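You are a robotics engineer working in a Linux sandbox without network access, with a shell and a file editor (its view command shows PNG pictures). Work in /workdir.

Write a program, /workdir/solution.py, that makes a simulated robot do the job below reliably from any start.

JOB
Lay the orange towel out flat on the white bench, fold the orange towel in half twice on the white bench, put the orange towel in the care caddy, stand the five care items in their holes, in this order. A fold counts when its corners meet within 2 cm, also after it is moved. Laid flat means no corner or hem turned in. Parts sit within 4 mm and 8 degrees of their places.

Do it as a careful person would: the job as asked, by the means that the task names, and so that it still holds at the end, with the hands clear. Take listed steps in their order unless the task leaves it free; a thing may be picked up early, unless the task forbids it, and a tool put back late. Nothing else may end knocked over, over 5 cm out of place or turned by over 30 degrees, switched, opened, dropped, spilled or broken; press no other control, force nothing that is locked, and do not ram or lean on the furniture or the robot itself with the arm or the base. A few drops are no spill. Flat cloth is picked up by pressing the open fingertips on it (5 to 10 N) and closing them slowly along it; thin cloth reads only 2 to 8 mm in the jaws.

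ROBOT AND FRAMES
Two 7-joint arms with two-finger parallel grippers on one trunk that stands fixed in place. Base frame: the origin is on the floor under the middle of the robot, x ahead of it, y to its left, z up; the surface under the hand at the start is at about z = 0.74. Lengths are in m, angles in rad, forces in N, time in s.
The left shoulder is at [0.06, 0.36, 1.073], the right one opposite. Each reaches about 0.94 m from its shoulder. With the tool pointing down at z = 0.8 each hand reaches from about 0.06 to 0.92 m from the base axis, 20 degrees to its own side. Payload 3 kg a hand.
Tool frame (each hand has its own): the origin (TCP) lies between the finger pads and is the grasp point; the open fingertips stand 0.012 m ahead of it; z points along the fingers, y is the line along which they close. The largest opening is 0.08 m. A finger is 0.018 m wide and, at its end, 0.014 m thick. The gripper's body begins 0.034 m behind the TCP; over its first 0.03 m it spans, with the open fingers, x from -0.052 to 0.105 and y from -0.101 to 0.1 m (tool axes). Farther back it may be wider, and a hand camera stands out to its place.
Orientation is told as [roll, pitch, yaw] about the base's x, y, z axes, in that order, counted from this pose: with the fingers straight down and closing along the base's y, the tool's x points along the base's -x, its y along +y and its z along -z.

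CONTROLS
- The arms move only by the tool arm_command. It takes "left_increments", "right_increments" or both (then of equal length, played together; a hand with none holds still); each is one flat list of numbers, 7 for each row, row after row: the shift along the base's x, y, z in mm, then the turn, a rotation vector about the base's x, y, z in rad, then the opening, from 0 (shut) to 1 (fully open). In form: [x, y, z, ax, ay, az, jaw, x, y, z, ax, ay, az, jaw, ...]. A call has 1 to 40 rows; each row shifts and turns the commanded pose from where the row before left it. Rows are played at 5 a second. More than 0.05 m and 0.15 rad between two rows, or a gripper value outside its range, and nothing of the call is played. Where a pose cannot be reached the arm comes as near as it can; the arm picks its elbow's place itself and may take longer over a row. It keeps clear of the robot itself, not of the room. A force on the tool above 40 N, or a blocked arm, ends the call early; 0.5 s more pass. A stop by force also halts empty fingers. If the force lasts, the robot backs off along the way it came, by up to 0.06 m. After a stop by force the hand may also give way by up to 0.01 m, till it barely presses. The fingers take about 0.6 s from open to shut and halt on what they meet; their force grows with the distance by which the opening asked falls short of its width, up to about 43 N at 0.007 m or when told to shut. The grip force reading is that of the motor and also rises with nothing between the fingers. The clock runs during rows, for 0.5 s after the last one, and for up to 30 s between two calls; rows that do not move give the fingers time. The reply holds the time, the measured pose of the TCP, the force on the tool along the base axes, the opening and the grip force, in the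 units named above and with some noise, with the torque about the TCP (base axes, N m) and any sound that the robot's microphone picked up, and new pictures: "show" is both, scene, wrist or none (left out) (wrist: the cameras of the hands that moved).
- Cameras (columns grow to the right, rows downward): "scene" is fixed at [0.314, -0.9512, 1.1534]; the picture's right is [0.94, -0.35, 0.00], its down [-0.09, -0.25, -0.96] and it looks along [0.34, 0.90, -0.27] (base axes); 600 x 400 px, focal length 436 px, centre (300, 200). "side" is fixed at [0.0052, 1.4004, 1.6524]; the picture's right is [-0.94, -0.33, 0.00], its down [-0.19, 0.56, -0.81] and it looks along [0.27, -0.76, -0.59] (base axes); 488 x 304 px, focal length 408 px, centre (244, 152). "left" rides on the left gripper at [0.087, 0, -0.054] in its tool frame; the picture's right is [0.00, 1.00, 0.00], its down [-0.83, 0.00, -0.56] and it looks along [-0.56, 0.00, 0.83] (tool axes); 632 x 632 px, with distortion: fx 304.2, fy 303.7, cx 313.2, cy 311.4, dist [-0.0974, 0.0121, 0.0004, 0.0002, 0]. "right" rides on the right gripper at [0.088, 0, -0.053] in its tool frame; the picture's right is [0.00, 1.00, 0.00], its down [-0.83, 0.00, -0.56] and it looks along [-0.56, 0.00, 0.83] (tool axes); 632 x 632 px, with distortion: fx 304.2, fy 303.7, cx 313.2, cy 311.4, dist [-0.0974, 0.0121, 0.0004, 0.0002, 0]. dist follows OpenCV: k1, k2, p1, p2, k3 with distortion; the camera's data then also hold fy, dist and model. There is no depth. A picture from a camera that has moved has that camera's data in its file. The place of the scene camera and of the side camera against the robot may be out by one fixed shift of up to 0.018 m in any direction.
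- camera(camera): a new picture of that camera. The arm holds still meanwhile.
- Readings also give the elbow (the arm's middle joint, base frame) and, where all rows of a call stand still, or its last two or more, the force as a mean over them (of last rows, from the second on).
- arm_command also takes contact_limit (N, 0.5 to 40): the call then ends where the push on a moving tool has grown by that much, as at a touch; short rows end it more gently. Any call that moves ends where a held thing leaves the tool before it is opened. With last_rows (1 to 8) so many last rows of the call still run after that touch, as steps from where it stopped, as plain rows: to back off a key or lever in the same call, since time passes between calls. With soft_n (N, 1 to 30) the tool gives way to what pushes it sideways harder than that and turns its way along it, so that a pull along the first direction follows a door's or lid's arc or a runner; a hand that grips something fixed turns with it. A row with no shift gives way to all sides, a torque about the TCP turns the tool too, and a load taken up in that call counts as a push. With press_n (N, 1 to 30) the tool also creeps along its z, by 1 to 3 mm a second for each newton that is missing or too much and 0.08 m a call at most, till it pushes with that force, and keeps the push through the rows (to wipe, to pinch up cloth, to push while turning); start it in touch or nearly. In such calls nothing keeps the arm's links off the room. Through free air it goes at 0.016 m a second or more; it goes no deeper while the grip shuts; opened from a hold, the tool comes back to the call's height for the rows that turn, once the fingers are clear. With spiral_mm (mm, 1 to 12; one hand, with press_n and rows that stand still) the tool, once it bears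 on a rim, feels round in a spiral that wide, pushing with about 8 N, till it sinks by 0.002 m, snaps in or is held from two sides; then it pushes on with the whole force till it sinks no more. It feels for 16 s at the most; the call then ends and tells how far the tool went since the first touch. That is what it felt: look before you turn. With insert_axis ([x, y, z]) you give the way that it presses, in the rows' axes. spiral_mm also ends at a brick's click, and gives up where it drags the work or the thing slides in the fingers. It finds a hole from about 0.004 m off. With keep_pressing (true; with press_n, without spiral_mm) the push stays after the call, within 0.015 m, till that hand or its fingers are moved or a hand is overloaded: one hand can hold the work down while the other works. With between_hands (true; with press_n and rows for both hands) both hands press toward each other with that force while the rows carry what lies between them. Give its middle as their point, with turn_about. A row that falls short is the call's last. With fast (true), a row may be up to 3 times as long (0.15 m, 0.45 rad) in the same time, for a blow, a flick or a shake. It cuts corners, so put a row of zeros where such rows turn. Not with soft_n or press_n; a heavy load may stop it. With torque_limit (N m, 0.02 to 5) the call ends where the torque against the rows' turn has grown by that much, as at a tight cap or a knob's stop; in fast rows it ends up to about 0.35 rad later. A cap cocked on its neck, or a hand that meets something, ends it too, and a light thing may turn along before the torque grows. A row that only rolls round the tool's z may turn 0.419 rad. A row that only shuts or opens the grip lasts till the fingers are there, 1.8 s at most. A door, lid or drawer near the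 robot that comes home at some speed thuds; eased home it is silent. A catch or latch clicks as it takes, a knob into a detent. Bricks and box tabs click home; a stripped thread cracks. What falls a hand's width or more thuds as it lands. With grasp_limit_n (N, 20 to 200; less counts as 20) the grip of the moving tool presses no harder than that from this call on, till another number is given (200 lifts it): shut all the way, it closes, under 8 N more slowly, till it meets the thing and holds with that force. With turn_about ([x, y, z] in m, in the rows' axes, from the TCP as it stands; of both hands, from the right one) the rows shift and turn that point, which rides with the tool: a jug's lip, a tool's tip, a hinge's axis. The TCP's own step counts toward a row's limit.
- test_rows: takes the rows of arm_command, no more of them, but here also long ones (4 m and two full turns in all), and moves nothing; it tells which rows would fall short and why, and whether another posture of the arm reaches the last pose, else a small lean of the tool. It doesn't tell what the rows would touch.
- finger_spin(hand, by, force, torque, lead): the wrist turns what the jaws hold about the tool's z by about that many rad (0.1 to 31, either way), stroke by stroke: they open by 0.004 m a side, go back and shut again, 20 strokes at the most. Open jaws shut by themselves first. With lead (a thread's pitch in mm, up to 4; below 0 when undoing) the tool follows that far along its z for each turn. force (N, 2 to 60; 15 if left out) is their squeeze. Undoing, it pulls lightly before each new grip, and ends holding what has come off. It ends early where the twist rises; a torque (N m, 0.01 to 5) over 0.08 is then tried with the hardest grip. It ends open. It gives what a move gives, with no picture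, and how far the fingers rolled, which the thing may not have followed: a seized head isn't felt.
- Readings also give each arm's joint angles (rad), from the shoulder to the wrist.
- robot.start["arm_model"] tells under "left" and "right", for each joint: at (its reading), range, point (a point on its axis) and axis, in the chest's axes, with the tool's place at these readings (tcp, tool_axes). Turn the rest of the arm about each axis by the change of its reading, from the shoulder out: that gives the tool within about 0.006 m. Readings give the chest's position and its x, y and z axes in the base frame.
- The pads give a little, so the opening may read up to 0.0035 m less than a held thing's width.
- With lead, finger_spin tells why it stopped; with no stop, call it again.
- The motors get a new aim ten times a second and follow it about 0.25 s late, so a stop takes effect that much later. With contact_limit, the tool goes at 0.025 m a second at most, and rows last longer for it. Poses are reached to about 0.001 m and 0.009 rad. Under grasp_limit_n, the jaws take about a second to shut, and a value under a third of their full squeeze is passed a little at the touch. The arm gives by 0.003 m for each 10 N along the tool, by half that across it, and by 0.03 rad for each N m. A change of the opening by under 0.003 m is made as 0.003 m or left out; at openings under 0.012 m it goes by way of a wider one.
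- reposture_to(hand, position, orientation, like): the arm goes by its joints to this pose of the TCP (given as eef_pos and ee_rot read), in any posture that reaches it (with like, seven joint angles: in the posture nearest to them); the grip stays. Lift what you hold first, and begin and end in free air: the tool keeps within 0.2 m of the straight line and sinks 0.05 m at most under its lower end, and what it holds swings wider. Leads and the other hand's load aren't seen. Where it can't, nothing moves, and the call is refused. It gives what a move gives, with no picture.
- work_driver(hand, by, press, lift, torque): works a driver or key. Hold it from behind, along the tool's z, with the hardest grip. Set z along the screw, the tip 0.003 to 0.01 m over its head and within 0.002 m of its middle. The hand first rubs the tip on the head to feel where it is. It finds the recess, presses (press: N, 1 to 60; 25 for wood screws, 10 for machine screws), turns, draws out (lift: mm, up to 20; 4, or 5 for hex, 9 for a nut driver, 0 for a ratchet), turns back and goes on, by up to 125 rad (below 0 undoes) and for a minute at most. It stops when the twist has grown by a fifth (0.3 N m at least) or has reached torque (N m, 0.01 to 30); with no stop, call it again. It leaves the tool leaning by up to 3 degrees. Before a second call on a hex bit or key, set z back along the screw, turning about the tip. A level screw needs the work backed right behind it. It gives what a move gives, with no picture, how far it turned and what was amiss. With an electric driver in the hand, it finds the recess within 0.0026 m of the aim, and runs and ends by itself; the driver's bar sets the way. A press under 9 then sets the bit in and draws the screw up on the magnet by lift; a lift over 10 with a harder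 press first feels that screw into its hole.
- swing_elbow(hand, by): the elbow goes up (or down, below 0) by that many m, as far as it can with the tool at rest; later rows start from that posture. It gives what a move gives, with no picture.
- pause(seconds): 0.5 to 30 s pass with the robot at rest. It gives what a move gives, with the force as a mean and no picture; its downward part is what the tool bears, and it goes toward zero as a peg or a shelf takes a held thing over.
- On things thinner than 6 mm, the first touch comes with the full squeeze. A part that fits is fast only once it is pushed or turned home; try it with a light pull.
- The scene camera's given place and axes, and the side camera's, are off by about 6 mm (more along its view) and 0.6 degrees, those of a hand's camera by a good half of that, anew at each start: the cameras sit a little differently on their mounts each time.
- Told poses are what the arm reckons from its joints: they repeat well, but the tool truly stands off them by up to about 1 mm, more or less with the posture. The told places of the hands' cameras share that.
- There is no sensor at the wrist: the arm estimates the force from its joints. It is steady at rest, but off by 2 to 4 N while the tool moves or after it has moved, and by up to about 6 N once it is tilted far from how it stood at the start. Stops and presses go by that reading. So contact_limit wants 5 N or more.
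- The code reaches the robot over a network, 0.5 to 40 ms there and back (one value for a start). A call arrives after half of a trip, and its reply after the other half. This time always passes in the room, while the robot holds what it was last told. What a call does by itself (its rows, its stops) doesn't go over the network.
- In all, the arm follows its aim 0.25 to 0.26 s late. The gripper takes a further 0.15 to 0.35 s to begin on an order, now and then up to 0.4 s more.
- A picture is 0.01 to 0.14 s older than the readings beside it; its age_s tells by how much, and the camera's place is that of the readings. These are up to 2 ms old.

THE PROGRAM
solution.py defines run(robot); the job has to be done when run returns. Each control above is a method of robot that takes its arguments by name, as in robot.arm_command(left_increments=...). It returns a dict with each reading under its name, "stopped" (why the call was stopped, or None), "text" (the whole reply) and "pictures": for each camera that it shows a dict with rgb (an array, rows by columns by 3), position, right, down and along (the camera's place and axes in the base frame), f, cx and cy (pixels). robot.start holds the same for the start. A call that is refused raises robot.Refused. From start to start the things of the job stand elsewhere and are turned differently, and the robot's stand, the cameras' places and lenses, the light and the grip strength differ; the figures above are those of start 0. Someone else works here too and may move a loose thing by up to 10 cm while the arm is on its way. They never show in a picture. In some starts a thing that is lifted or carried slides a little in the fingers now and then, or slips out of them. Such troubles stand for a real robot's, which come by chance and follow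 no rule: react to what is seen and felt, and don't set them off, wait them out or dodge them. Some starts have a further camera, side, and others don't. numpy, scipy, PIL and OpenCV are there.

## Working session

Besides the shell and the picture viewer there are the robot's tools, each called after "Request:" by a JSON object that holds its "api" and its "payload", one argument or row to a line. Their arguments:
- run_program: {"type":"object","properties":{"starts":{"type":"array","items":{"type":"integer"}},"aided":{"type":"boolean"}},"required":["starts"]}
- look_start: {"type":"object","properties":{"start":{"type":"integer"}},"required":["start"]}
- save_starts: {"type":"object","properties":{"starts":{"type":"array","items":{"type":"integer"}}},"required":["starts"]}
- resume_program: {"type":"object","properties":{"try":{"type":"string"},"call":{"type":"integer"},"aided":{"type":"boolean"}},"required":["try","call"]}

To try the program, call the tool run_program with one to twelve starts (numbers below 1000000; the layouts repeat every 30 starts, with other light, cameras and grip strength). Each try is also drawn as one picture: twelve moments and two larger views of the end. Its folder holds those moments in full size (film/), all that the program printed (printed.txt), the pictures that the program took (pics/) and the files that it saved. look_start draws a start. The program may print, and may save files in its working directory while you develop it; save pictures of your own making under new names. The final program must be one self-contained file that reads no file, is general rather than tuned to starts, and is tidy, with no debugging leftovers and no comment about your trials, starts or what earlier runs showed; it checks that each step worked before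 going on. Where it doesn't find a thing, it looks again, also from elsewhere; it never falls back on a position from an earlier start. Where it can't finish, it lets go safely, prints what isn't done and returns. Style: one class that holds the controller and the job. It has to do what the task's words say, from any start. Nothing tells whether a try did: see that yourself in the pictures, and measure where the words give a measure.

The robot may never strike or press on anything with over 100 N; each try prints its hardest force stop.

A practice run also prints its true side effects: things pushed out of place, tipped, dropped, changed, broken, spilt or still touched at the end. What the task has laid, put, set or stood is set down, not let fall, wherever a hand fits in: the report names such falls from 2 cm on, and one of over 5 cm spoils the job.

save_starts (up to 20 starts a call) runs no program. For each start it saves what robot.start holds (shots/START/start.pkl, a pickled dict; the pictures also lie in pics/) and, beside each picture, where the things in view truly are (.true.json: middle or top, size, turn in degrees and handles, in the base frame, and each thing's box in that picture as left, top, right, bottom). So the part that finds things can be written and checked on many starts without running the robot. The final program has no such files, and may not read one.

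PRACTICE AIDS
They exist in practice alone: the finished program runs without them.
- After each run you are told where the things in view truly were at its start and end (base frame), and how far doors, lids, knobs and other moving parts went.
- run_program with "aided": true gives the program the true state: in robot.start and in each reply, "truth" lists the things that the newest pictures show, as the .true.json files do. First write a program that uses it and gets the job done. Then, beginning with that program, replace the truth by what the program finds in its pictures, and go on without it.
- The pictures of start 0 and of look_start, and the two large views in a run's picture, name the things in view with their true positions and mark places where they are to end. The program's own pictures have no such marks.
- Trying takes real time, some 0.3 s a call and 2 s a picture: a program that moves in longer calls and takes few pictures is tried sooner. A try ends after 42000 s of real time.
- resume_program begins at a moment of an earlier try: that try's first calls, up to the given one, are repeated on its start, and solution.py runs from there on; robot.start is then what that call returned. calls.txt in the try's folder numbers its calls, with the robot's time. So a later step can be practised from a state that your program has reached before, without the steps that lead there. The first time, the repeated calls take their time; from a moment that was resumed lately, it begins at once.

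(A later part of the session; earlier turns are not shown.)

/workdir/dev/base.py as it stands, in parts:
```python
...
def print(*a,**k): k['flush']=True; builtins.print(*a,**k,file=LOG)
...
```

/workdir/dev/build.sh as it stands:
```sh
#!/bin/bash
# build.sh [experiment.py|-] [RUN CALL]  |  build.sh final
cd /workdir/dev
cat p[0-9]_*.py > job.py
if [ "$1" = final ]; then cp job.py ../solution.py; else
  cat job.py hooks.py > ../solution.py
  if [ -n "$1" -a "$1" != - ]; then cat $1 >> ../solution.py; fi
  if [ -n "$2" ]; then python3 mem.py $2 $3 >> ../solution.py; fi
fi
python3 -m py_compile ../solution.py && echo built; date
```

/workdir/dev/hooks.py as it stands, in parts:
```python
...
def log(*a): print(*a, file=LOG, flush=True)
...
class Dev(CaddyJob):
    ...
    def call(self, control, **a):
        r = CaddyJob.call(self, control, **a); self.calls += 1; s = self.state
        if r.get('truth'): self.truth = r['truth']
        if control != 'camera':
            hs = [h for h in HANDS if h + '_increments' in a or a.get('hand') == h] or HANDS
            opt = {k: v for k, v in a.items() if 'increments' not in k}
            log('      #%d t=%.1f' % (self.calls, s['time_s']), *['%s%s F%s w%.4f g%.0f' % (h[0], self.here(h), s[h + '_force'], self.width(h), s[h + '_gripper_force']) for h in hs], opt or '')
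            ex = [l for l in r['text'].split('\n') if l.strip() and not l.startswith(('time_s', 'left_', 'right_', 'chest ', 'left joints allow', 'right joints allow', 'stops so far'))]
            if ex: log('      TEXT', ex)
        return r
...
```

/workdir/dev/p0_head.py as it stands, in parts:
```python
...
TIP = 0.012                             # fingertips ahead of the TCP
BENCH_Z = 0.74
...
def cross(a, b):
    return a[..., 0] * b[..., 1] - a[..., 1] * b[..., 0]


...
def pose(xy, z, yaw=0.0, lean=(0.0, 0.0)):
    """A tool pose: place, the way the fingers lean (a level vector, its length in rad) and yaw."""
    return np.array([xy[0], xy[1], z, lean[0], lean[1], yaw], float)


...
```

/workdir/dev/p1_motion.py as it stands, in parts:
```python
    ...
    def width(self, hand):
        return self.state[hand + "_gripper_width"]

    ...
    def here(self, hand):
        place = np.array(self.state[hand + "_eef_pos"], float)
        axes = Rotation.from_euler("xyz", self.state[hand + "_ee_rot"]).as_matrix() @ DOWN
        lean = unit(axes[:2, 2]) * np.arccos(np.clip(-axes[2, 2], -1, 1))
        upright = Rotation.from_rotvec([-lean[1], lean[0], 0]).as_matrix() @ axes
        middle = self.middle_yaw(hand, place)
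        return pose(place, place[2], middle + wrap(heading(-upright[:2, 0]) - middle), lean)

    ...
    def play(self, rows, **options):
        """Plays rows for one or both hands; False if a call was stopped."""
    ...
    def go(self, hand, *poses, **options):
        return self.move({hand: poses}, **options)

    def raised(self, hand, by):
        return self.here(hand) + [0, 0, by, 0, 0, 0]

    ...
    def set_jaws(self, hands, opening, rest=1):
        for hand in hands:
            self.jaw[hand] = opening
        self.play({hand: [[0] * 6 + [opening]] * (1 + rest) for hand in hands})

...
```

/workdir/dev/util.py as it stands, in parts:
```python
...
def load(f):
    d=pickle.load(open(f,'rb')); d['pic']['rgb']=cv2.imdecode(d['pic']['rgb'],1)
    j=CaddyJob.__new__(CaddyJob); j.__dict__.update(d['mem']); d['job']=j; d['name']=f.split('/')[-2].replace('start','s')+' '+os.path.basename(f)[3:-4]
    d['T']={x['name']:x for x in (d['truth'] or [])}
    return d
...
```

View /workdir/v/a.png

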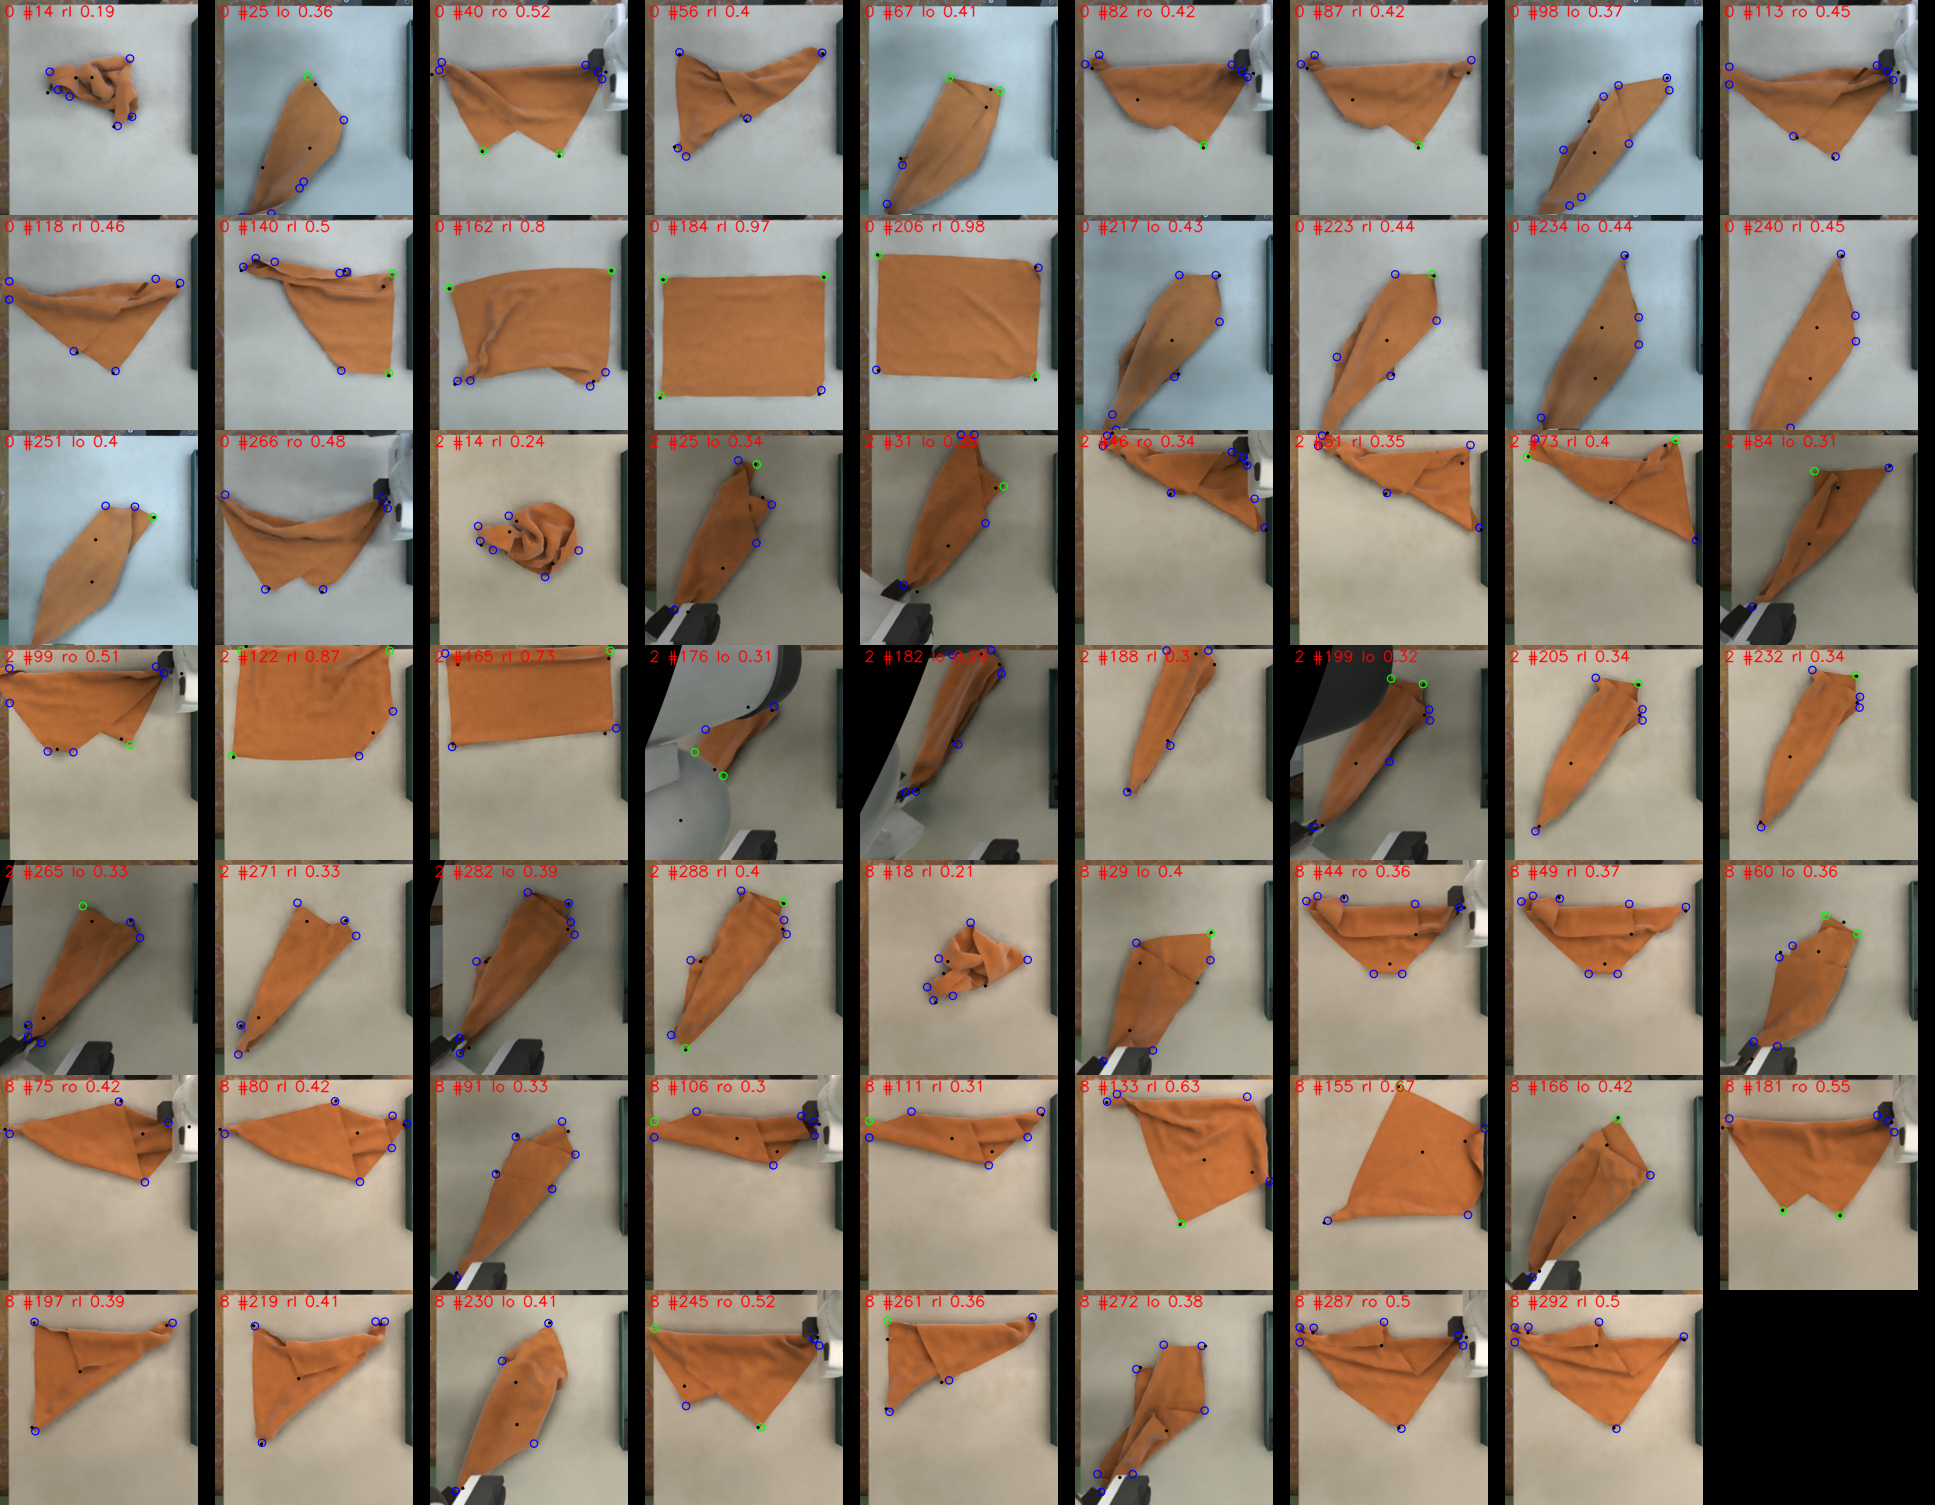

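```bash
cd /workdir/runs; for d in 015_start*; do echo == $d; grep -n -i "force on\|stopped\|above" $d/log.txt | grep -v "left the tool" | cut -c1-200 | head -6; done; ls 015_start2 | head -8; python3 - <<'E'
import pickle
s=pickle.load(open('/workdir/shots/0/start.pkl','rb'))
import numpy as np
np.set_printoptions(precision=3,suppress=True,linewidth=200)
for k,v in s['arm_model']['right'].items(): print(k,np.array(v).tolist())
E
```

```text
== 015_start0
96:      TEXT ['stopped in row 7 (right hand): the force on the tool passed its limit at 52 N (the readings are from after the stop); the commanded pose is now the measured one']
227:      TEXT ['stopped in row 1 (right hand): the force on the tool passed its limit at 55 N (the readings are from after the stop); the commanded pose is now the measured one']
390:      TEXT ['stopped in row 6 (right hand): the force on the tool passed its limit at 40 N (the readings are from after the stop); the commanded pose is now the measured one']
== 015_start13
== 015_start2
88:      TEXT ['stopped in row 6 (right hand): the force on the tool passed its limit at 53 N (the readings are from after the stop); the commanded pose is now the measured one']
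== 015_start20
== 015_start7
== 015_start8
133:      TEXT ['stopped in row 1 (right hand): the force on the tool passed its limit at 46 N (the readings are from after the stop); the commanded pose is now the measured one']
214:      TEXT ['stopped in row 7 (right hand): the force on the tool passed its limit at 83 N (the readings are from after the stop); the commanded pose is now the measured one']
216:      TEXT ['stopped in row 1 (right hand): the force on the tool passed its limit at 66 N (the readings are from after the stop); the commanded pose is now the measured one']
416:      TEXT ['stopped in row 2 (right hand): the force on the tool passed its limit at 54 N (the readings are from after the stop); the commanded pose is now the measured one']
calls.txt
film
film.png
log.txt
my_001_r_survey.pkl
my_002_r_survey.pkl
my_003_l_survey.pkl
my_004_l_survey.pkl
at [0.40108, -0.08971, 0.08779, 2.32042, 0.0096, 0.91193, 0.48223]
range [[-2.86234, 2.86234], [-1.72788, 1.72788], [-2.86234, 2.86234], [0.10472, 3.03687], [-2.86234, 2.86234], [-0.57596, 3.12414], [-3.64774, 2.07694]]
point [[0.06, -0.36, 0.0], [0.06, -0.36, 0.0], [0.0339, -0.3711, 0.3147], [0.1065, -0.3324, 0.3221], [0.4196, -0.1675, 0.1517], [0.4196, -0.1675, 0.1517], [0.4974, -0.1268, 0.0446]]
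axis [[0.0, 0.0, 1.0], [-0.3904, 0.9207, 0.0], [-0.0825, -0.035, 0.996], [-0.4693, 0.883, -0.0079], [0.6997, 0.3664, -0.6133], [-0.4641, 0.8858, -0.0003], [-0.0011, -0.0009, -1.0]]
slides [False, False, False, False, False, False, False]
tcp [0.4973, -0.1269, -0.0554]
tool_axes [[-1.0, -0.0004, 0.0011], [-0.0004, 1.0, -0.0009], [-0.0011, -0.0009, -1.0]]
```

```bash
cd /workdir/runs; sed -n 206,219p 015_start8/log.txt | cut -c1-220; echo; sed -n 90,99p 015_start0/log.txt | cut -c1-200; echo; sed -n 220,229p 015_start0/log.txt | cut -c1-200; echo;  sed -n 410,418p 015_start8/log.txt | cut -c1-200; echo; grep -h "press_n" -B1 015_start*/log.txt | grep -v TEXT | python3 -c "
import sys,re
prev=None
import numpy as np
out=[]
for l in sys.stdin:
    m=re.match(r'\s+#(\d+) t=([\d.]+) ([lr])\[([^\]]+)\] F\[([^\]]+)\]',l)
    if not m: prev=None; continue
    t=float(m[2]); p=np.array(m[4].split(),float)
    if 'press_n' in l and prev:
        sh=np.array([.06,.36 if m[3]=='l' else -.36]); out.append((m[3],round(np.linalg.norm(p[:2]-sh),2),round(t-prev,1),round(p[5]-np.arctan2(*(p[:2]-sh)[::-1]),1),p[2],m[5]))
    prev=t
out.sort()
print(' '.join('%s%.2f:%.1fs/y%.1f'%o[:4] for o in out))
"
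```

```text
< flat_corners None
< best_hem {left: tip[ 0.333 -0.056] a130 f5.9 l0.293/0.041, right: tip[ 0.328 -0.371] a126 f5.9 l0.032/0.038}
> take_tip right tip[ 0.328 -0.371] a126 f5.9 l0.032/0.038 [ 0.333 -0.056] 
      #134 t=304.1 r[ 0.345 -0.36   0.84  -0.142 -0.001  1.236] F[-0.6, 0.4, 0.2] w0.0400 g0 
   PIC 27 #135 right take_tip ([[0.348, -0.396, 0.755], [0.487, -0.16, 0.741], [0.516, -0.045, 0.741], [0.642, -0.219, 0.741]], 0.63)
> pinch right [ 0.344 -0.36 ] 
      #136 t=308.1 r[ 0.344 -0.36   0.763 -0.    -0.007  1.237] F[-0.9, -0.8, -0.4] w0.0400 g0 
      #137 t=315.4 r[ 0.344 -0.36   0.754 -0.002 -0.002  1.238] F[0.5, -0.4, 1.9] w0.0081 g1 {'press_n': 8}
      TEXT ['stopped in row 7 (right hand): the force on the tool passed its limit at 83 N (the readings are from after the stop); the commanded pose is now the measured one']
      #138 t=316.0 r[ 0.344 -0.36   0.753 -0.001  0.004  1.236] F[0.7, -0.1, 6.0] w0.0033 g21 
      TEXT ['stopped in row 1 (right hand): the force on the tool passed its limit at 66 N (the readings are from after the stop); the commanded pose is now the measured one']
      #139 t=317.3 r[ 0.344 -0.359  0.772 -0.001  0.004  1.236] F[-0.6, 0.1, -0.5] w0.0033 g22 
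< pinch True w=0.0033 t=317 #139 real=680
< take_tip True t=317 #139 real=680

> take_tip right tip[ 0.354 -0.342] a83 f1.7 l0.071/0.044 
      #57 t=132.4 r[ 0.372 -0.335  0.84   0.003  0.001 -0.2  ] F[0.3, -0.9, 0.7] w0.0400 g0 
   PIC 13 #58 right take_tip ([[0.582, -0.355, 0.741], [0.36, -0.342, 0.754], [0.358, 0.004, 0.741], [0.519, -0.182, 0.741]], 0.4)
> pinch right [ 0.377 -0.335] 
      #59 t=134.0 r[ 0.377 -0.335  0.763  0.002  0.002 -0.2  ] F[-0.5, -1.5, 0.8] w0.0400 g0 
      #60 t=137.0 r[ 0.378 -0.334  0.754  0.002 -0.002 -0.201] F[0.7, -2.3, 2.8] w0.0069 g0 {'press_n': 8}
      TEXT ['stopped in row 7 (right hand): the force on the tool passed its limit at 52 N (the readings are from after the stop); the commanded pose is now the measured one']
      #61 t=138.5 r[ 0.378 -0.334  0.754  0.002 -0.002 -0.201] F[0.4, -1.3, 1.2] w0.0022 g37 
      #62 t=139.9 r[ 0.379 -0.335  0.774  0.002 -0.002 -0.201] F[1.1, -0.5, -1.2] w0.0022 g36 
< pinch True w=0.0022 t=140 #62 real=333

> take_tip right tip[ 0.332 -0.328] a124 f5.3 l0.038/0.044 [0.368 0.004] 
      #141 t=348.6 r[ 0.35  -0.319  0.84  -0.102 -0.016  1.132] F[-1.1, -2.0, -0.9] w0.0400 g0 
   PIC 26 #142 right take_tip ([[0.615, -0.006, 0.75], [0.4, -0.019, 0.742], [0.362, -0.363, 0.754], [0.363, -0.113, 0.768]], 0.5)
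> pinch right [ 0.35  -0.319] 
      #143 t=350.2 r[ 0.349 -0.319  0.763 -0.001 -0.003  1.131] F[-0.2, -0.4, 0.4] w0.0400 g0 
      #144 t=354.3 r[ 0.349 -0.318  0.754  0.004 -0.004  1.129] F[1.6, -0.3, 0.9] w0.0075 g0 {'press_n': 8}
      #145 t=355.1 r[ 0.35  -0.319  0.754  0.005 -0.005  1.128] F[0.2, -0.3, 0.5] w0.0026 g32 
      TEXT ['stopped in row 1 (right hand): the force on the tool passed its limit at 55 N (the readings are from after the stop); the commanded pose is now the measured one']
      #146 t=356.5 r[ 0.35  -0.319  0.773  0.005 -0.005  1.128] F[-0.2, 0.1, -0.8] w0.0026 g32 
< pinch True w=0.0026 t=356 #146 real=812

      #262 t=643.2 r[ 0.37  -0.394  0.84   0.003  0.     0.035] F[-1.0, 0.6, -0.4] w0.0400 g0 
   PIC 45 #263 right take_tip ([[0.4, -0.406, 0.747], [0.569, -0.41, 0.755], [0.505, -0.275, 0.753], [0.35, -0.058, 0.752]], 0.36)
> pinch right [ 0.373 -0.393] 
      #264 t=644.9 r[ 0.373 -0.393  0.762  0.002  0.002  0.035] F[0.1, 0.0, -0.3] w0.0400 g0 
      #265 t=648.5 r[ 0.373 -0.392  0.755 -0.     0.005  0.035] F[-0.1, 0.7, 6.7] w0.0081 g2 {'press_n': 8}
      #266 t=649.8 r[ 0.373 -0.393  0.755 -0.005 -0.     0.035] F[-0.7, -0.1, 2.5] w0.0037 g27 
      TEXT ['stopped in row 2 (right hand): the force on the tool passed its limit at 54 N (the readings are from after the stop); the commanded pose is now the measured one']
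      #267 t=651.1 r[ 0.373 -0.393  0.774 -0.005 -0.     0.035] F[-0.2, 0.4, -0.4] w0.0037 g27 
< pinch True w=0.0037 t=651 #267 real=1447

l0.49:2.5s/y-0.8 l0.49:7.2s/y-0.7 l0.50:3.1s/y-0.8 l0.52:3.0s/y-0.5 l0.53:2.6s/y-0.5 l0.56:2.5s/y-0.6 l0.58:2.9s/y0.3 l0.61:2.5s/y-0.6 l0.61:2.6s/y0.7 l0.61:8.2s/y-0.4 l0.62:2.7s/y-0.7 l0.62:2.7s/y-0.6 l0.63:2.6s/y-1.1 l0.63:2.6s/y-0.1 l0.63:2.7s/y-0.4 l0.63:8.4s/y-0.4 l0.64:2.4s/y-0.3 l0.64:2.7s/y0.2 l0.65:3.5s/y-0.4 l0.65:4.1s/y1.0 l0.66:2.7s/y0.9 l0.67:2.9s/y0.0 l0.68:2.4s/y0.2 l0.68:2.5s/y0.5 l0.68:3.7s/y-0.8 l0.69:2.4s/y-0.2 l0.69:2.5s/y-0.7 l0.69:2.9s/y0.0 l0.71:2.6s/y-0.1 l0.71:2.8s/y1.2 l0.71:3.1s/y1.3 l0.72:3.3s/y-1.1 l0.72:7.4s/y-0.6 l0.73:2.4s/y-0.9 l0.74:7.9s/y-1.2 l0.76:3.0s/y0.3 l0.76:8.0s/y-0.8 l0.78:3.1s/y1.2 l0.79:2.5s/y-1.2 r0.28:6.7s/y1.6 r0.28:7.3s/y1.2 r0.29:2.9s/y1.0 r0.29:4.1s/y1.0 r0.30:2.4s/y2.2 r0.30:3.1s/y0.0 r0.31:2.6s/y-1.0 r0.31:2.7s/y1.6 r0.31:2.8s/y2.2 r0.31:3.6s/y0.1 r0.31:3.7s/y1.4 r0.31:5.7s/y1.4 r0.31:8.3s/y1.4 r0.32:3.0s/y-0.3 r0.32:5.3s/y1.3 r0.33:2.6s/y2.3 r0.33:2.8s/y2.0 r0.33:2.9s/y1.3 r0.33:3.1s/y2.0 r0.33:3.2s/y1.3 r0.33:3.5s/y1.7 r0.33:3.6s/y2.0 r0.34:2.1s/y1.9 r0.34:2.1s/y1.9 r0.34:2.4s/y1.9 r0.34:2.4s/y1.9 r0.34:2.4s/y1.9 r0.34:2.4s/y1.9 r0.34:2.5s/y1.9 r0.34:2.5s/y1.9 r0.34:2.5s/y1.9 r0.34:2.5s/y1.9 r0.34:2.6s/y1.9 r0.34:2.6s/y1.9 r0.34:2.9s/y1.8 r0.34:3.1s/y1.3 r0.34:3.4s/y1.9 r0.34:4.0s/y1.9 r0.34:8.0s/y1.9 r0.35:2.1s/y1.8 r0.35:2.3s/y1.9 r0.35:2.4s/y1.9 r0.35:2.9s/y1.5 r0.35:3.4s/y1.9 r0.35:3.6s/y1.9 r0.36:2.2s/y-1.0 r0.36:2.4s/y1.0 r0.36:2.6s/y1.6 r0.36:2.6s/y2.0 r0.36:2.7s/y2.0 r0.37:2.6s/y1.5 r0.37:5.7s/y1.0 r0.42:2.7s/y-0.9 r0.42:4.1s/y0.7 r0.43:2.9s/y-1.3 r0.43:3.6s/y-0.5 r0.46:3.0s/y1.2 r0.46:7.1s/y2.4 r0.47:8.2s/y2.4 r0.48:2.3s/y1.9 r0.49:2.3s/y1.1 r0.49:2.7s/y2.4 r0.50:3.1s/y2.2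 r0.52:2.5s/y2.2 r0.52:2.7s/y2.2 r0.52:2.8s/y1.4 r0.52:2.9s/y2.0 r0.53:2.6s/y2.1 r0.53:2.7s/y2.3 r0.53:2.7s/y2.9 r0.53:2.8s/y1.8 r0.53:2.9s/y2.3 r0.54:3.4s/y-1.4 r0.56:2.3s/y1.3 r0.56:2.9s/y2.1 r0.57:7.3s/y2.6 r0.58:3.2s/y2.0 r0.60:2.7s/y2.3 r0.61:2.9s/y0.5 r0.65:7.3s/y0.4 r0.67:3.8s/y2.6
```

```bash
cd /workdir/dev; cat mem.py; sed -i "s|log('      #%d t=%.1f' % (self.calls, s\['time_s'\]), \*\['%s%s F%s w%.4f g%.0f' % (h\[0\], self.here(h), s\[h + '_force'\], self.width(h), s\[h + '_gripper_force'\]) for h in hs\], opt or '')|log('      #%d t=%.1f' % (self.calls, s['time_s']), *['%s%s F%s w%.4f g%.0f' % (h[0], self.here(h), s[h + '_force'], self.width(h), s[h + '_gripper_force']) for h in hs], opt or '', 'Q', *[np.round(s[h + '_joint angles'], 2) for h in hs])|" hooks.py; grep -c "'Q'" hooks.py
cat > e11.py <<'E'
def experiment(job):
    hand = 'right'
    job.jaw[hand] = 0.04
    job.call('pause', seconds=0.5)
    spot = job.here(hand)[:2]; yaw = job.here(hand)[5]
    for k in range(12):
        opening = 0.04
        steps = [opening] * 4 + list(np.linspace(opening, 0.008, 4)[1:])
        job.play({hand: [[0] * 6 + [gap] for gap in steps]}, press_n=8)
        job.set_jaws([hand], 0.0)
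        job.go(hand, job.raised(hand, 0.02), step=0.01, rest=1)
        job.go(hand, pose(spot, BENCH_Z + TIP + 0.005, yaw), step=0.01)
        job.set_jaws([hand], 0.04)
        spot = spot + [0.002, 0.004]
        job.go(hand, pose(job.here(hand), BENCH_Z + 0.05, yaw), pose(spot, BENCH_Z + 0.05, yaw), pose(spot, BENCH_Z + TIP + 0.011, yaw), step=0.02)
E
./build.sh e11.py 015_start8 136
```

```text
import sys,glob,pickle
# mem.py RUN CALL : memory of the last picture taken up to that call
run,call=sys.argv[1],int(sys.argv[2]); best=None
for f in sorted(glob.glob('/workdir/runs/%s/my_*.pkl'%run)):
    m=pickle.load(open(f,'rb'))['mem']
    if best is None or m['calls']<=call: best=m
print('MEM = %r\nCALLS = %d'%(pickle.dumps(best),call))
1
built
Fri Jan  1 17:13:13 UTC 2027
```

Request:
{"api": "resume_program", "payload": {
  "try": "015_start8",
  "call": 136,
  "aided": true
}}

```text
start 8: the program ran to its end; ended at 432 s after 73 calls; force stops 8, the hardest at 65 N; side effects: orange towel is still touched; picture: runs/016_start8/film.png
truly, at the start (base frame, m): orange towel middle [0.543, -0.207, 0.761], its own corners [[0.625, -0.29, 0.753], [0.555, -0.27, 0.743], [0.586, -0.169, 0.758], [0.526, -0.26, 0.741]], 21% lying open; white bench top [0.69, 0.129, 0.74], turned 90.0 degrees; care caddy top [0.465, 0.104, 0.744], turned 90.0 degrees; green solution bottle middle [0.542, 0.299, 0.794], turned -90.0 degrees; mini whitener bottle middle [0.356, 0.299, 0.788], turned -90.0 degrees; round dauber brush middle [0.602, 0.299, 0.79], turned -90.0 degrees; suede eraser middle [0.478, 0.299, 0.779], turned -90.0 degrees; cedar block middle [0.416, 0.299, 0.775], turned -90.0 degrees; care caddy middle [0.495, 0.104, 0.758], turned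 -90.0 degrees; stock board middle [0.48, 0.299, 0.744], turned -90.0 degrees
truly, at the end (base frame, m): orange towel middle [0.413, -0.22, 0.747], its own corners [[0.309, -0.426, 0.742], [0.463, -0.221, 0.741], [0.509, -0.043, 0.741], [0.592, -0.287, 0.741]], 59% lying open; white bench top [0.69, 0.129, 0.74], turned 90.0 degrees; care caddy top [0.465, 0.104, 0.744], turned 90.0 degrees; green solution bottle middle [0.542, 0.299, 0.794], turned -90.0 degrees; mini whitener bottle middle [0.356, 0.299, 0.788], turned -90.0 degrees; round dauber brush middle [0.602, 0.299, 0.79], turned -90.0 degrees; suede eraser middle [0.478, 0.299, 0.779], turned -90.0 degrees; cedar block middle [0.416, 0.299, 0.775], turned -90.0 degrees; stock board middle [0.48, 0.299, 0.744], turned -90.0 degrees; care caddy middle [0.495, 0.104, 0.758], turned -90.0 degrees; folded grey shorts middle [0.486, 0.529, 0.764], turned -89.0 degrees; folded black shorts middle [0.478, 0.526, 0.748], turned -91.0 degrees
```

```bash
cd /workdir/runs; sed -e 's/TEXT.*row \([0-9]*\).*limit at \([0-9]*\) N.*/   STOP row \1 \2 N/' 016_start8/log.txt | cut -c1-175 | head -44
```

```text
      #137 t=309.2 l[ 0.42   0.299  1.099 -0.    -0.005 -0.005] F[-0.7, -0.9, -2.0] w0.0252 g0 r[ 0.345 -0.36   0.763 -0.002 -0.007  1.238] F[-0.3, -0.3, -0.8] w0.0400 g0 {'se
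      #138 t=312.4 r[ 0.345 -0.36   0.753 -0.003  0.001  1.236] F[0.9, -0.4, -0.8] w0.0037 g8 {'press_n': 8} Q [-1.69 -0.67  2.15  2.81  1.7   0.56 -2.38]
         STOP row 7 65 N
      #139 t=313.8 r[ 0.344 -0.36   0.753 -0.003  0.001  1.236] F[0.1, 0.3, 0.2] w0.0030 g33  Q [-1.69 -0.67  2.15  2.82  1.7   0.56 -2.38]
      #140 t=315.1 r[ 0.344 -0.36   0.772 -0.003  0.001  1.236] F[0.9, -0.8, -1.2] w0.0030 g33  Q [-1.61 -0.59  2.05  2.86  1.59  0.52 -2.31]
      #141 t=316.0 r[ 0.345 -0.36   0.757 -0.003  0.001  1.236] F[1.3, -1.1, 0.9] w0.0030 g34  Q [-1.67 -0.66  2.12  2.82  1.68  0.55 -2.37]
      #142 t=317.3 r[ 0.345 -0.36   0.757  0.004 -0.004  1.236] F[1.1, -0.9, 1.0] w0.0400 g0  Q [-1.66 -0.66  2.13  2.82  1.69  0.55 -2.37]
      #143 t=318.9 r[ 0.347 -0.355  0.762 -0.003  0.003  1.244] F[0.4, 0.0, 0.2] w0.0400 g0  Q [-1.66 -0.62  2.12  2.83  1.64  0.52 -2.34]
      #144 t=321.4 r[ 0.347 -0.355  0.752 -0.001  0.003  1.244] F[0.4, 0.4, 7.5] w0.0081 g0 {'press_n': 8} Q [-1.69 -0.66  2.16  2.81  1.7   0.55 -2.38]
      #145 t=322.7 r[ 0.347 -0.355  0.752  0.     0.     1.244] F[0.9, 0.4, 7.9] w0.0033 g23  Q [-1.69 -0.66  2.16  2.81  1.7   0.55 -2.38]
      #146 t=324.1 r[ 0.346 -0.355  0.77  -0.002  0.001  1.244] F[-0.1, -0.1, 0.1] w0.0033 g23  Q [-1.62 -0.6   2.07  2.84  1.6   0.52 -2.31]
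      #147 t=325.0 r[ 0.346 -0.357  0.757 -0.001  0.003  1.236] F[-0.1, 0.3, -0.9] w0.0033 g23  Q [-1.67 -0.65  2.13  2.82  1.68  0.54 -2.36]
      #148 t=326.3 r[ 0.346 -0.356  0.757 -0.001  0.003  1.236] F[0.3, 0.4, -1.3] w0.0403 g0  Q [-1.67 -0.65  2.13  2.82  1.68  0.54 -2.36]
      #149 t=327.8 r[ 0.349 -0.352  0.763 -0.001  0.003  1.236] F[0.3, 0.4, -0.1] w0.0403 g0  Q [-1.66 -0.61  2.12  2.82  1.63  0.52 -2.31]
      #150 t=330.4 r[ 0.349 -0.351  0.752  0.     0.     1.234] F[-0.6, -0.4, -0.3] w0.0078 g0 {'press_n': 8} Q [-1.69 -0.66  2.17  2.8   1.69  0.54 -2.35]
         STOP row 7 52 N
      #151 t=331.5 r[ 0.349 -0.351  0.752 -0.002  0.001  1.234] F[-0.2, -0.1, 0.2] w0.0033 g33  Q [-1.69 -0.66  2.16  2.8   1.69  0.54 -2.35]
      #152 t=332.8 r[ 0.349 -0.351  0.773 -0.002  0.001  1.234] F[1.0, 0.5, 0.4] w0.0033 g33  Q [-1.61 -0.58  2.06  2.84  1.57  0.5  -2.28]
      #153 t=333.8 r[ 0.349 -0.351  0.757  0.     0.     1.234] F[-0.1, -0.4, -1.1] w0.0033 g33  Q [-1.67 -0.65  2.14  2.81  1.67  0.53 -2.34]
      #154 t=335.1 r[ 0.349 -0.351  0.757  0.     0.     1.234] F[-0.1, -0.2, -1.1] w0.0403 g0  Q [-1.67 -0.65  2.14  2.81  1.67  0.53 -2.34]
      #155 t=336.6 r[ 0.35  -0.348  0.763  0.     0.     1.242] F[-0.7, -0.4, 1.1] w0.0403 g0  Q [-1.66 -0.61  2.13  2.82  1.62  0.51 -2.31]
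      #156 t=339.6 r[ 0.351 -0.348  0.752  0.     0.     1.241] F[1.2, 0.3, 4.4] w0.0081 g0 {'press_n': 8} Q [-1.69 -0.65  2.17  2.8   1.68  0.53 -2.35]
      #157 t=340.6 r[ 0.35  -0.348  0.752  0.     0.     1.241] F[-0.2, 0.9, -0.1] w0.0037 g25  Q [-1.68 -0.65  2.17  2.8   1.69  0.53 -2.35]
         STOP row 2 40 N
      #158 t=341.9 r[ 0.349 -0.348  0.772  0.     0.     1.241] F[-0.1, -0.3, -1.1] w0.0037 g25  Q [-1.61 -0.57  2.07  2.84  1.57  0.5  -2.27]
      #159 t=342.9 r[ 0.351 -0.348  0.757  0.002 -0.001  1.241] F[-0.6, 0.4, -0.1] w0.0037 g25  Q [-1.67 -0.64  2.15  2.81  1.66  0.53 -2.33]
      #160 t=344.2 r[ 0.351 -0.348  0.757  0.     0.     1.241] F[-0.4, 0.4, 0.1] w0.0396 g0  Q [-1.67 -0.64  2.15  2.81  1.66  0.53 -2.33]
      #161 t=345.7 r[ 0.353 -0.343  0.762  0.     0.     1.232] F[0.4, 0.3, 1.1] w0.0396 g0  Q [-1.66 -0.61  2.13  2.81  1.62  0.5  -2.28]
      #162 t=350.3 r[ 0.353 -0.344  0.755 -0.001  0.003  1.23 ] F[0.1, -0.6, 3.1] w0.0078 g3 {'press_n': 8} Q [-1.68 -0.64  2.17  2.8   1.66  0.52 -2.31]
      #163 t=351.4 r[ 0.353 -0.344  0.755  0.001  0.002  1.23 ] F[0.7, 1.5, 13.8] w0.0033 g33  Q [-1.68 -0.64  2.17  2.8   1.66  0.52 -2.31]
      #164 t=352.7 r[ 0.353 -0.344  0.773 -0.001  0.003  1.23 ] F[-0.1, -0.6, -0.3] w0.0033 g33  Q [-1.6  -0.57  2.07  2.83  1.56  0.49 -2.24]
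      #165 t=353.7 r[ 0.353 -0.344  0.757 -0.001  0.003  1.239] F[0.5, 0.2, 0.5] w0.0033 g33  Q [-1.66 -0.64  2.15  2.8   1.65  0.52 -2.31]
      #166 t=355.0 r[ 0.353 -0.344  0.757  0.007 -0.002  1.239] F[1.1, -0.1, 0.0] w0.0396 g0  Q [-1.66 -0.64  2.15  2.8   1.66  0.52 -2.31]
      #167 t=356.5 r[ 0.354 -0.34   0.763  0.001  0.002  1.239] F[-0.8, -0.2, -0.6] w0.0396 g0  Q [-1.65 -0.6   2.13  2.81  1.61  0.5  -2.27]
      #168 t=358.6 r[ 0.354 -0.34   0.752  0.001  0.002  1.237] F[-0.5, -0.1, 0.1] w0.0296 g0 {'press_n': 8} Q [-1.68 -0.65  2.18  2.79  1.67  0.52 -2.31]
         STOP row 5 40 N
      #169 t=360.5 r[ 0.354 -0.34   0.752  0.001  0.002  1.237] F[-0.4, -0.2, 0.1] w0.0037 g32  Q [-1.68 -0.65  2.18  2.79  1.67  0.52 -2.31]
      #170 t=361.9 r[ 0.354 -0.34   0.772  0.001  0.002  1.237] F[-0.3, 0.4, -0.2] w0.0037 g33  Q [-1.6  -0.57  2.08  2.83  1.56  0.49 -2.24]
      #171 t=362.8 r[ 0.355 -0.34   0.757  0.001  0.002  1.237] F[1.1, -1.0, 0.3] w0.0037 g33  Q [-1.66 -0.63  2.15  2.8   1.64  0.52 -2.3 ]
      #172 t=364.1 r[ 0.355 -0.34   0.757  0.001  0.002  1.237] F[1.0, -0.6, 0.3] w0.0400 g0  Q [-1.66 -0.63  2.15  2.8   1.64  0.52 -2.3 ]
      #173 t=365.6 r[ 0.356 -0.336  0.763  0.001  0.002  1.237] F[-0.8, -0.5, 0.4] w0.0400 g0  Q [-1.65 -0.6   2.14  2.8   1.6   0.49 -2.26]
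      #174 t=368.7 r[ 0.356 -0.336  0.754 -0.002  0.001  1.241] F[-0.9, 0.0, 5.2] w0.0118 g0 {'press_n': 8} Q [-1.68 -0.64  2.18  2.79  1.65  0.51 -2.29]
      #175 t=370.6 r[ 0.357 -0.335  0.755  0.001  0.002  1.237] F[0.2, 0.7, 0.3] w0.0044 g33  Q [-1.67 -0.63  2.18  2.79  1.65  0.51 -2.29]
         STOP row 2 57 N
```

```bash
cd /workdir/dev; cat > kin.py <<'E'
import pickle,numpy as np
from scipy.spatial.transform import Rotation as R
np.set_printoptions(precision=3,suppress=True,linewidth=200)
S=pickle.load(open('/workdir/shots/0/start.pkl','rb'))
def fk(h,q):
    m=S['arm_model'][h]; P=np.array(m['point'],float); A=np.array(m['axis'],float); t=np.array(m['tcp']); T=np.array(m['tool_axes'],float)
    for i in range(7):
        r=R.from_rotvec(A[i]/np.linalg.norm(A[i])*(q[i]-m['at'][i])); o=P[i].copy()
        P[i+1:]=r.apply(P[i+1:]-o)+o if i<6 else P[i+1:]
        if i<6: A[i+1:]=r.apply(A[i+1:])
        t=r.apply(t-o)+o; T=r.apply(T)
    J=np.vstack([np.cross(A,t-P).T,A.T])
    return P+[0,0,1.073],t+[0,0,1.073],T,J
if __name__=='__main__':
    for q in ([-1.69,-0.67,2.15,2.81,1.7,0.56,-2.38],S['arm_model']['right']['at'],[0,.35,0,2.8,0,0,0],[0,.45,0,2.5,0,.19,0],[0,.7,0,1.8,0,.64,0]):
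        P,t,T,J=fk('right',q); print(t,'elbow',P[3],'sv',np.linalg.svd(J)[1],'gain',np.abs(np.linalg.pinv(J.T)[:3]).max(1), 'lever z',J[2])
E
python3 kin.py
```

```text
[ 0.346 -0.358  0.752] elbow [ 0.156 -0.138  1.293] sv [1.966 1.536 1.184 0.262 0.204 0.101] gain [2.688 3.232 5.115] lever z [ 0.     0.036 -0.176 -0.034  0.    -0.086 -0.   ]
[ 0.497 -0.127  1.018] elbow [ 0.106 -0.332  1.395] sv [1.931 1.869 0.8   0.366 0.3   0.217] gain [2.921 1.81  2.616] lever z [ 0.    -0.494 -0.004 -0.442 -0.    -0.088  0.   ]
[ 0.411 -0.36   0.749] elbow [ 0.246 -0.36   1.342] sv [2.027 1.885 0.429 0.261 0.189 0.178] gain [2.857 2.976 4.146] lever z [-0.    -0.351  0.    -0.165  0.    -0.086  0.   ]
[ 0.514 -0.36   0.754] elbow [ 0.272 -0.36   1.322] sv [2.018 1.902 0.62  0.263 0.231 0.23 ] gain [3.186 2.284 3.146] lever z [-0.    -0.454  0.    -0.242 -0.    -0.088 -0.   ]
[ 0.711 -0.36   0.796] elbow [ 0.327 -0.36   1.262] sv [1.936 1.921 1.027 0.372 0.37  0.173] gain [4.513 1.619 2.072] lever z [-0.    -0.651  0.    -0.384 -0.    -0.088 -0.   ]
```

```bash
cd /workdir/dev; cat > e11.py <<'E'
def experiment(job):
    hand = 'right'
    job.jaw[hand] = 0.04
    spot = job.here(hand)[:2]; yaw = job.here(hand)[5]
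    base = spot.copy()
    for variant in ('slow', 'p5', 'limit', 'elbow'):
      log('VARIANT', variant)
      for k in range(6):
        opening = 0.04
        if variant == 'elbow':
            job.call('swing_elbow', hand=hand, by=0.1)
        if variant == 'slow':
            steps = [opening] * 4 + list(np.arange(opening, 0.011, -0.0035)[1:])
            job.play({hand: [[0] * 6 + [gap] for gap in steps]}, press_n=8)
        elif variant == 'limit':
            job.play({hand: [[0] * 6 + [gap] for gap in [opening] * 4 + [0] * 3]}, press_n=8, grasp_limit_n=20)
        else:
            steps = [opening] * 4 + list(np.linspace(opening, 0.008, 4)[1:])
            job.play({hand: [[0] * 6 + [gap] for gap in steps]}, press_n=5 if variant == 'p5' else 8, grasp_limit_n=200)
        job.set_jaws([hand], 0.0)
        job.go(hand, job.raised(hand, 0.02), step=0.01, rest=1)
        log('HELD', job.width(hand))
        job.go(hand, pose(spot, BENCH_Z + TIP + 0.005, yaw), step=0.01)
        job.set_jaws([hand], 0.04)
        spot = base + np.array([0.002, 0.004]) * ((k + 1) % 6)
        job.go(hand, pose(job.here(hand), BENCH_Z + 0.05, yaw), pose(spot, BENCH_Z + 0.05, yaw), pose(spot, BENCH_Z + TIP + 0.011, yaw), step=0.02)
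E
./build.sh e11.py 015_start8 136
```

```text
built
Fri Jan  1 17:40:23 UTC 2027
```

Request:
{"api": "resume_program", "payload": {
  "try": "015_start8",
  "call": 136
}}

```text
start 8: the program ran to its end; ended at 565 s after 150 calls; force stops 8, the hardest at 55 N; side effects: orange towel is still touched; picture: runs/017_start8/film.png
truly, at the start (base frame, m): orange towel middle [0.543, -0.207, 0.761], its own corners [[0.625, -0.29, 0.753], [0.555, -0.27, 0.743], [0.586, -0.169, 0.758], [0.526, -0.26, 0.741]], 21% lying open; white bench top [0.69, 0.129, 0.74], turned 90.0 degrees; care caddy top [0.465, 0.104, 0.744], turned 90.0 degrees; green solution bottle middle [0.542, 0.299, 0.794], turned -90.0 degrees; mini whitener bottle middle [0.356, 0.299, 0.788], turned -90.0 degrees; round dauber brush middle [0.602, 0.299, 0.79], turned -90.0 degrees; suede eraser middle [0.478, 0.299, 0.779], turned -90.0 degrees; cedar block middle [0.416, 0.299, 0.775], turned -90.0 degrees; care caddy middle [0.495, 0.104, 0.758], turned -90.0 degrees; stock board middle [0.48, 0.299, 0.744], turned -90.0 degrees
truly, at the end (base frame, m): orange towel middle [0.395, -0.252, 0.746], its own corners [[0.308, -0.46, 0.745], [0.452, -0.247, 0.741], [0.493, -0.046, 0.742], [0.562, -0.332, 0.741]], 58% lying open; white bench top [0.69, 0.129, 0.74], turned 90.0 degrees; care caddy top [0.465, 0.104, 0.744], turned 90.0 degrees; green solution bottle middle [0.542, 0.299, 0.794], turned -90.0 degrees; mini whitener bottle middle [0.356, 0.299, 0.788], turned -90.0 degrees; round dauber brush middle [0.602, 0.299, 0.79], turned -90.0 degrees; suede eraser middle [0.478, 0.299, 0.779], turned -90.0 degrees; cedar block middle [0.416, 0.299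, 0.775], turned -90.0 degrees; stock board middle [0.48, 0.299, 0.744], turned -90.0 degrees; care caddy middle [0.495, 0.104, 0.758], turned -90.0 degrees; folded grey shorts middle [0.486, 0.529, 0.764], turned -89.0 degrees; folded black shorts middle [0.478, 0.526, 0.748], turned -91.0 degrees
```

```bash
cd /workdir/runs; d=$(ls -d 0*| tail -1); echo $d; grep "VARIANT\|HELD\|TEXT" $d/log.txt | sed -e 's/TEXT.*row \([0-9]*\).*limit at \([0-9]*\) N.*/STOP r\1 \2N/' | cut -c1-150 | tr '\n' ' ' | sed 's/VARIANT/\n/g; s/  */ /g'; echo; grep -A3 "VARIANT elbow" $d/log.txt | cut -c1-220; grep -A1 "'by'" $d/log.txt | tail -2 | cut -c1-220
```

```text
017_start8

 slow STOP r8 40N HELD 0.003 STOP r1 53N HELD 0.0037 STOP r7 43N HELD 0.0033 STOP r6 40N HELD 0.0033 HELD 0.0033 HELD 0.0033 
 p5 HELD 0.003 HELD 0.0033 HELD 0.0041 HELD 0.0037 HELD 0.0041 HELD 0.0044 
 limit STOP r5 40N HELD 0.0041 HELD 0.0041 HELD 0.0044 HELD 0.0059 STOP r7 49N HELD 0.0063 HELD 0.0044 
 elbow TEXT ['right hand out of reach, approached as far as the arm can: row 1'] STOP r7 55N HELD 0.0067 TEXT ['right hand out of reach, approached as far as the arm can: row 1'] HELD 0.0048 TEXT ['right hand out of reach, approached as far as the arm can: row 1'] HELD 0.0052 TEXT ['right hand out of reach, approached as far as the arm can: row 1'] STOP r2 48N HELD 0.0052 TEXT ['right hand out of reach, approached as far as the arm can: row 1'] HELD 0.0044 TEXT ['right hand out of reach, approached as far as the arm can: row 1'] HELD 0.0056 
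VARIANT elbow
      #245 t=497.1 r[ 0.344 -0.36   0.761 -0.001 -0.004  1.241] F[-0.6, -0.7, -0.1] w0.0396 g0 {'hand': 'right', 'by': 0.1} Q [-2.5  -0.31  2.84  2.83  1.46  0.09 -2.35]
      TEXT ['right hand out of reach, approached as far as the arm can: row 1']
      #246 t=499.6 r[ 0.343 -0.36   0.752  0.001  0.002  1.246] F[1.1, 0.7, 0.7] w0.0067 g10 {'press_n': 8, 'grasp_limit_n': 200} Q [-2.51 -0.36  2.85  2.8   1.58  0.1  -2.46]
      #280 t=554.9 r[ 0.355 -0.34   0.763 -0.    -0.007  1.239] F[-0.1, -0.2, -0.3] w0.0396 g0 {'hand': 'right', 'by': 0.1} Q [-2.22 -0.34  2.63  2.82  1.42  0.16 -2.22]
      TEXT ['right hand out of reach, approached as far as the arm can: row 1']
```

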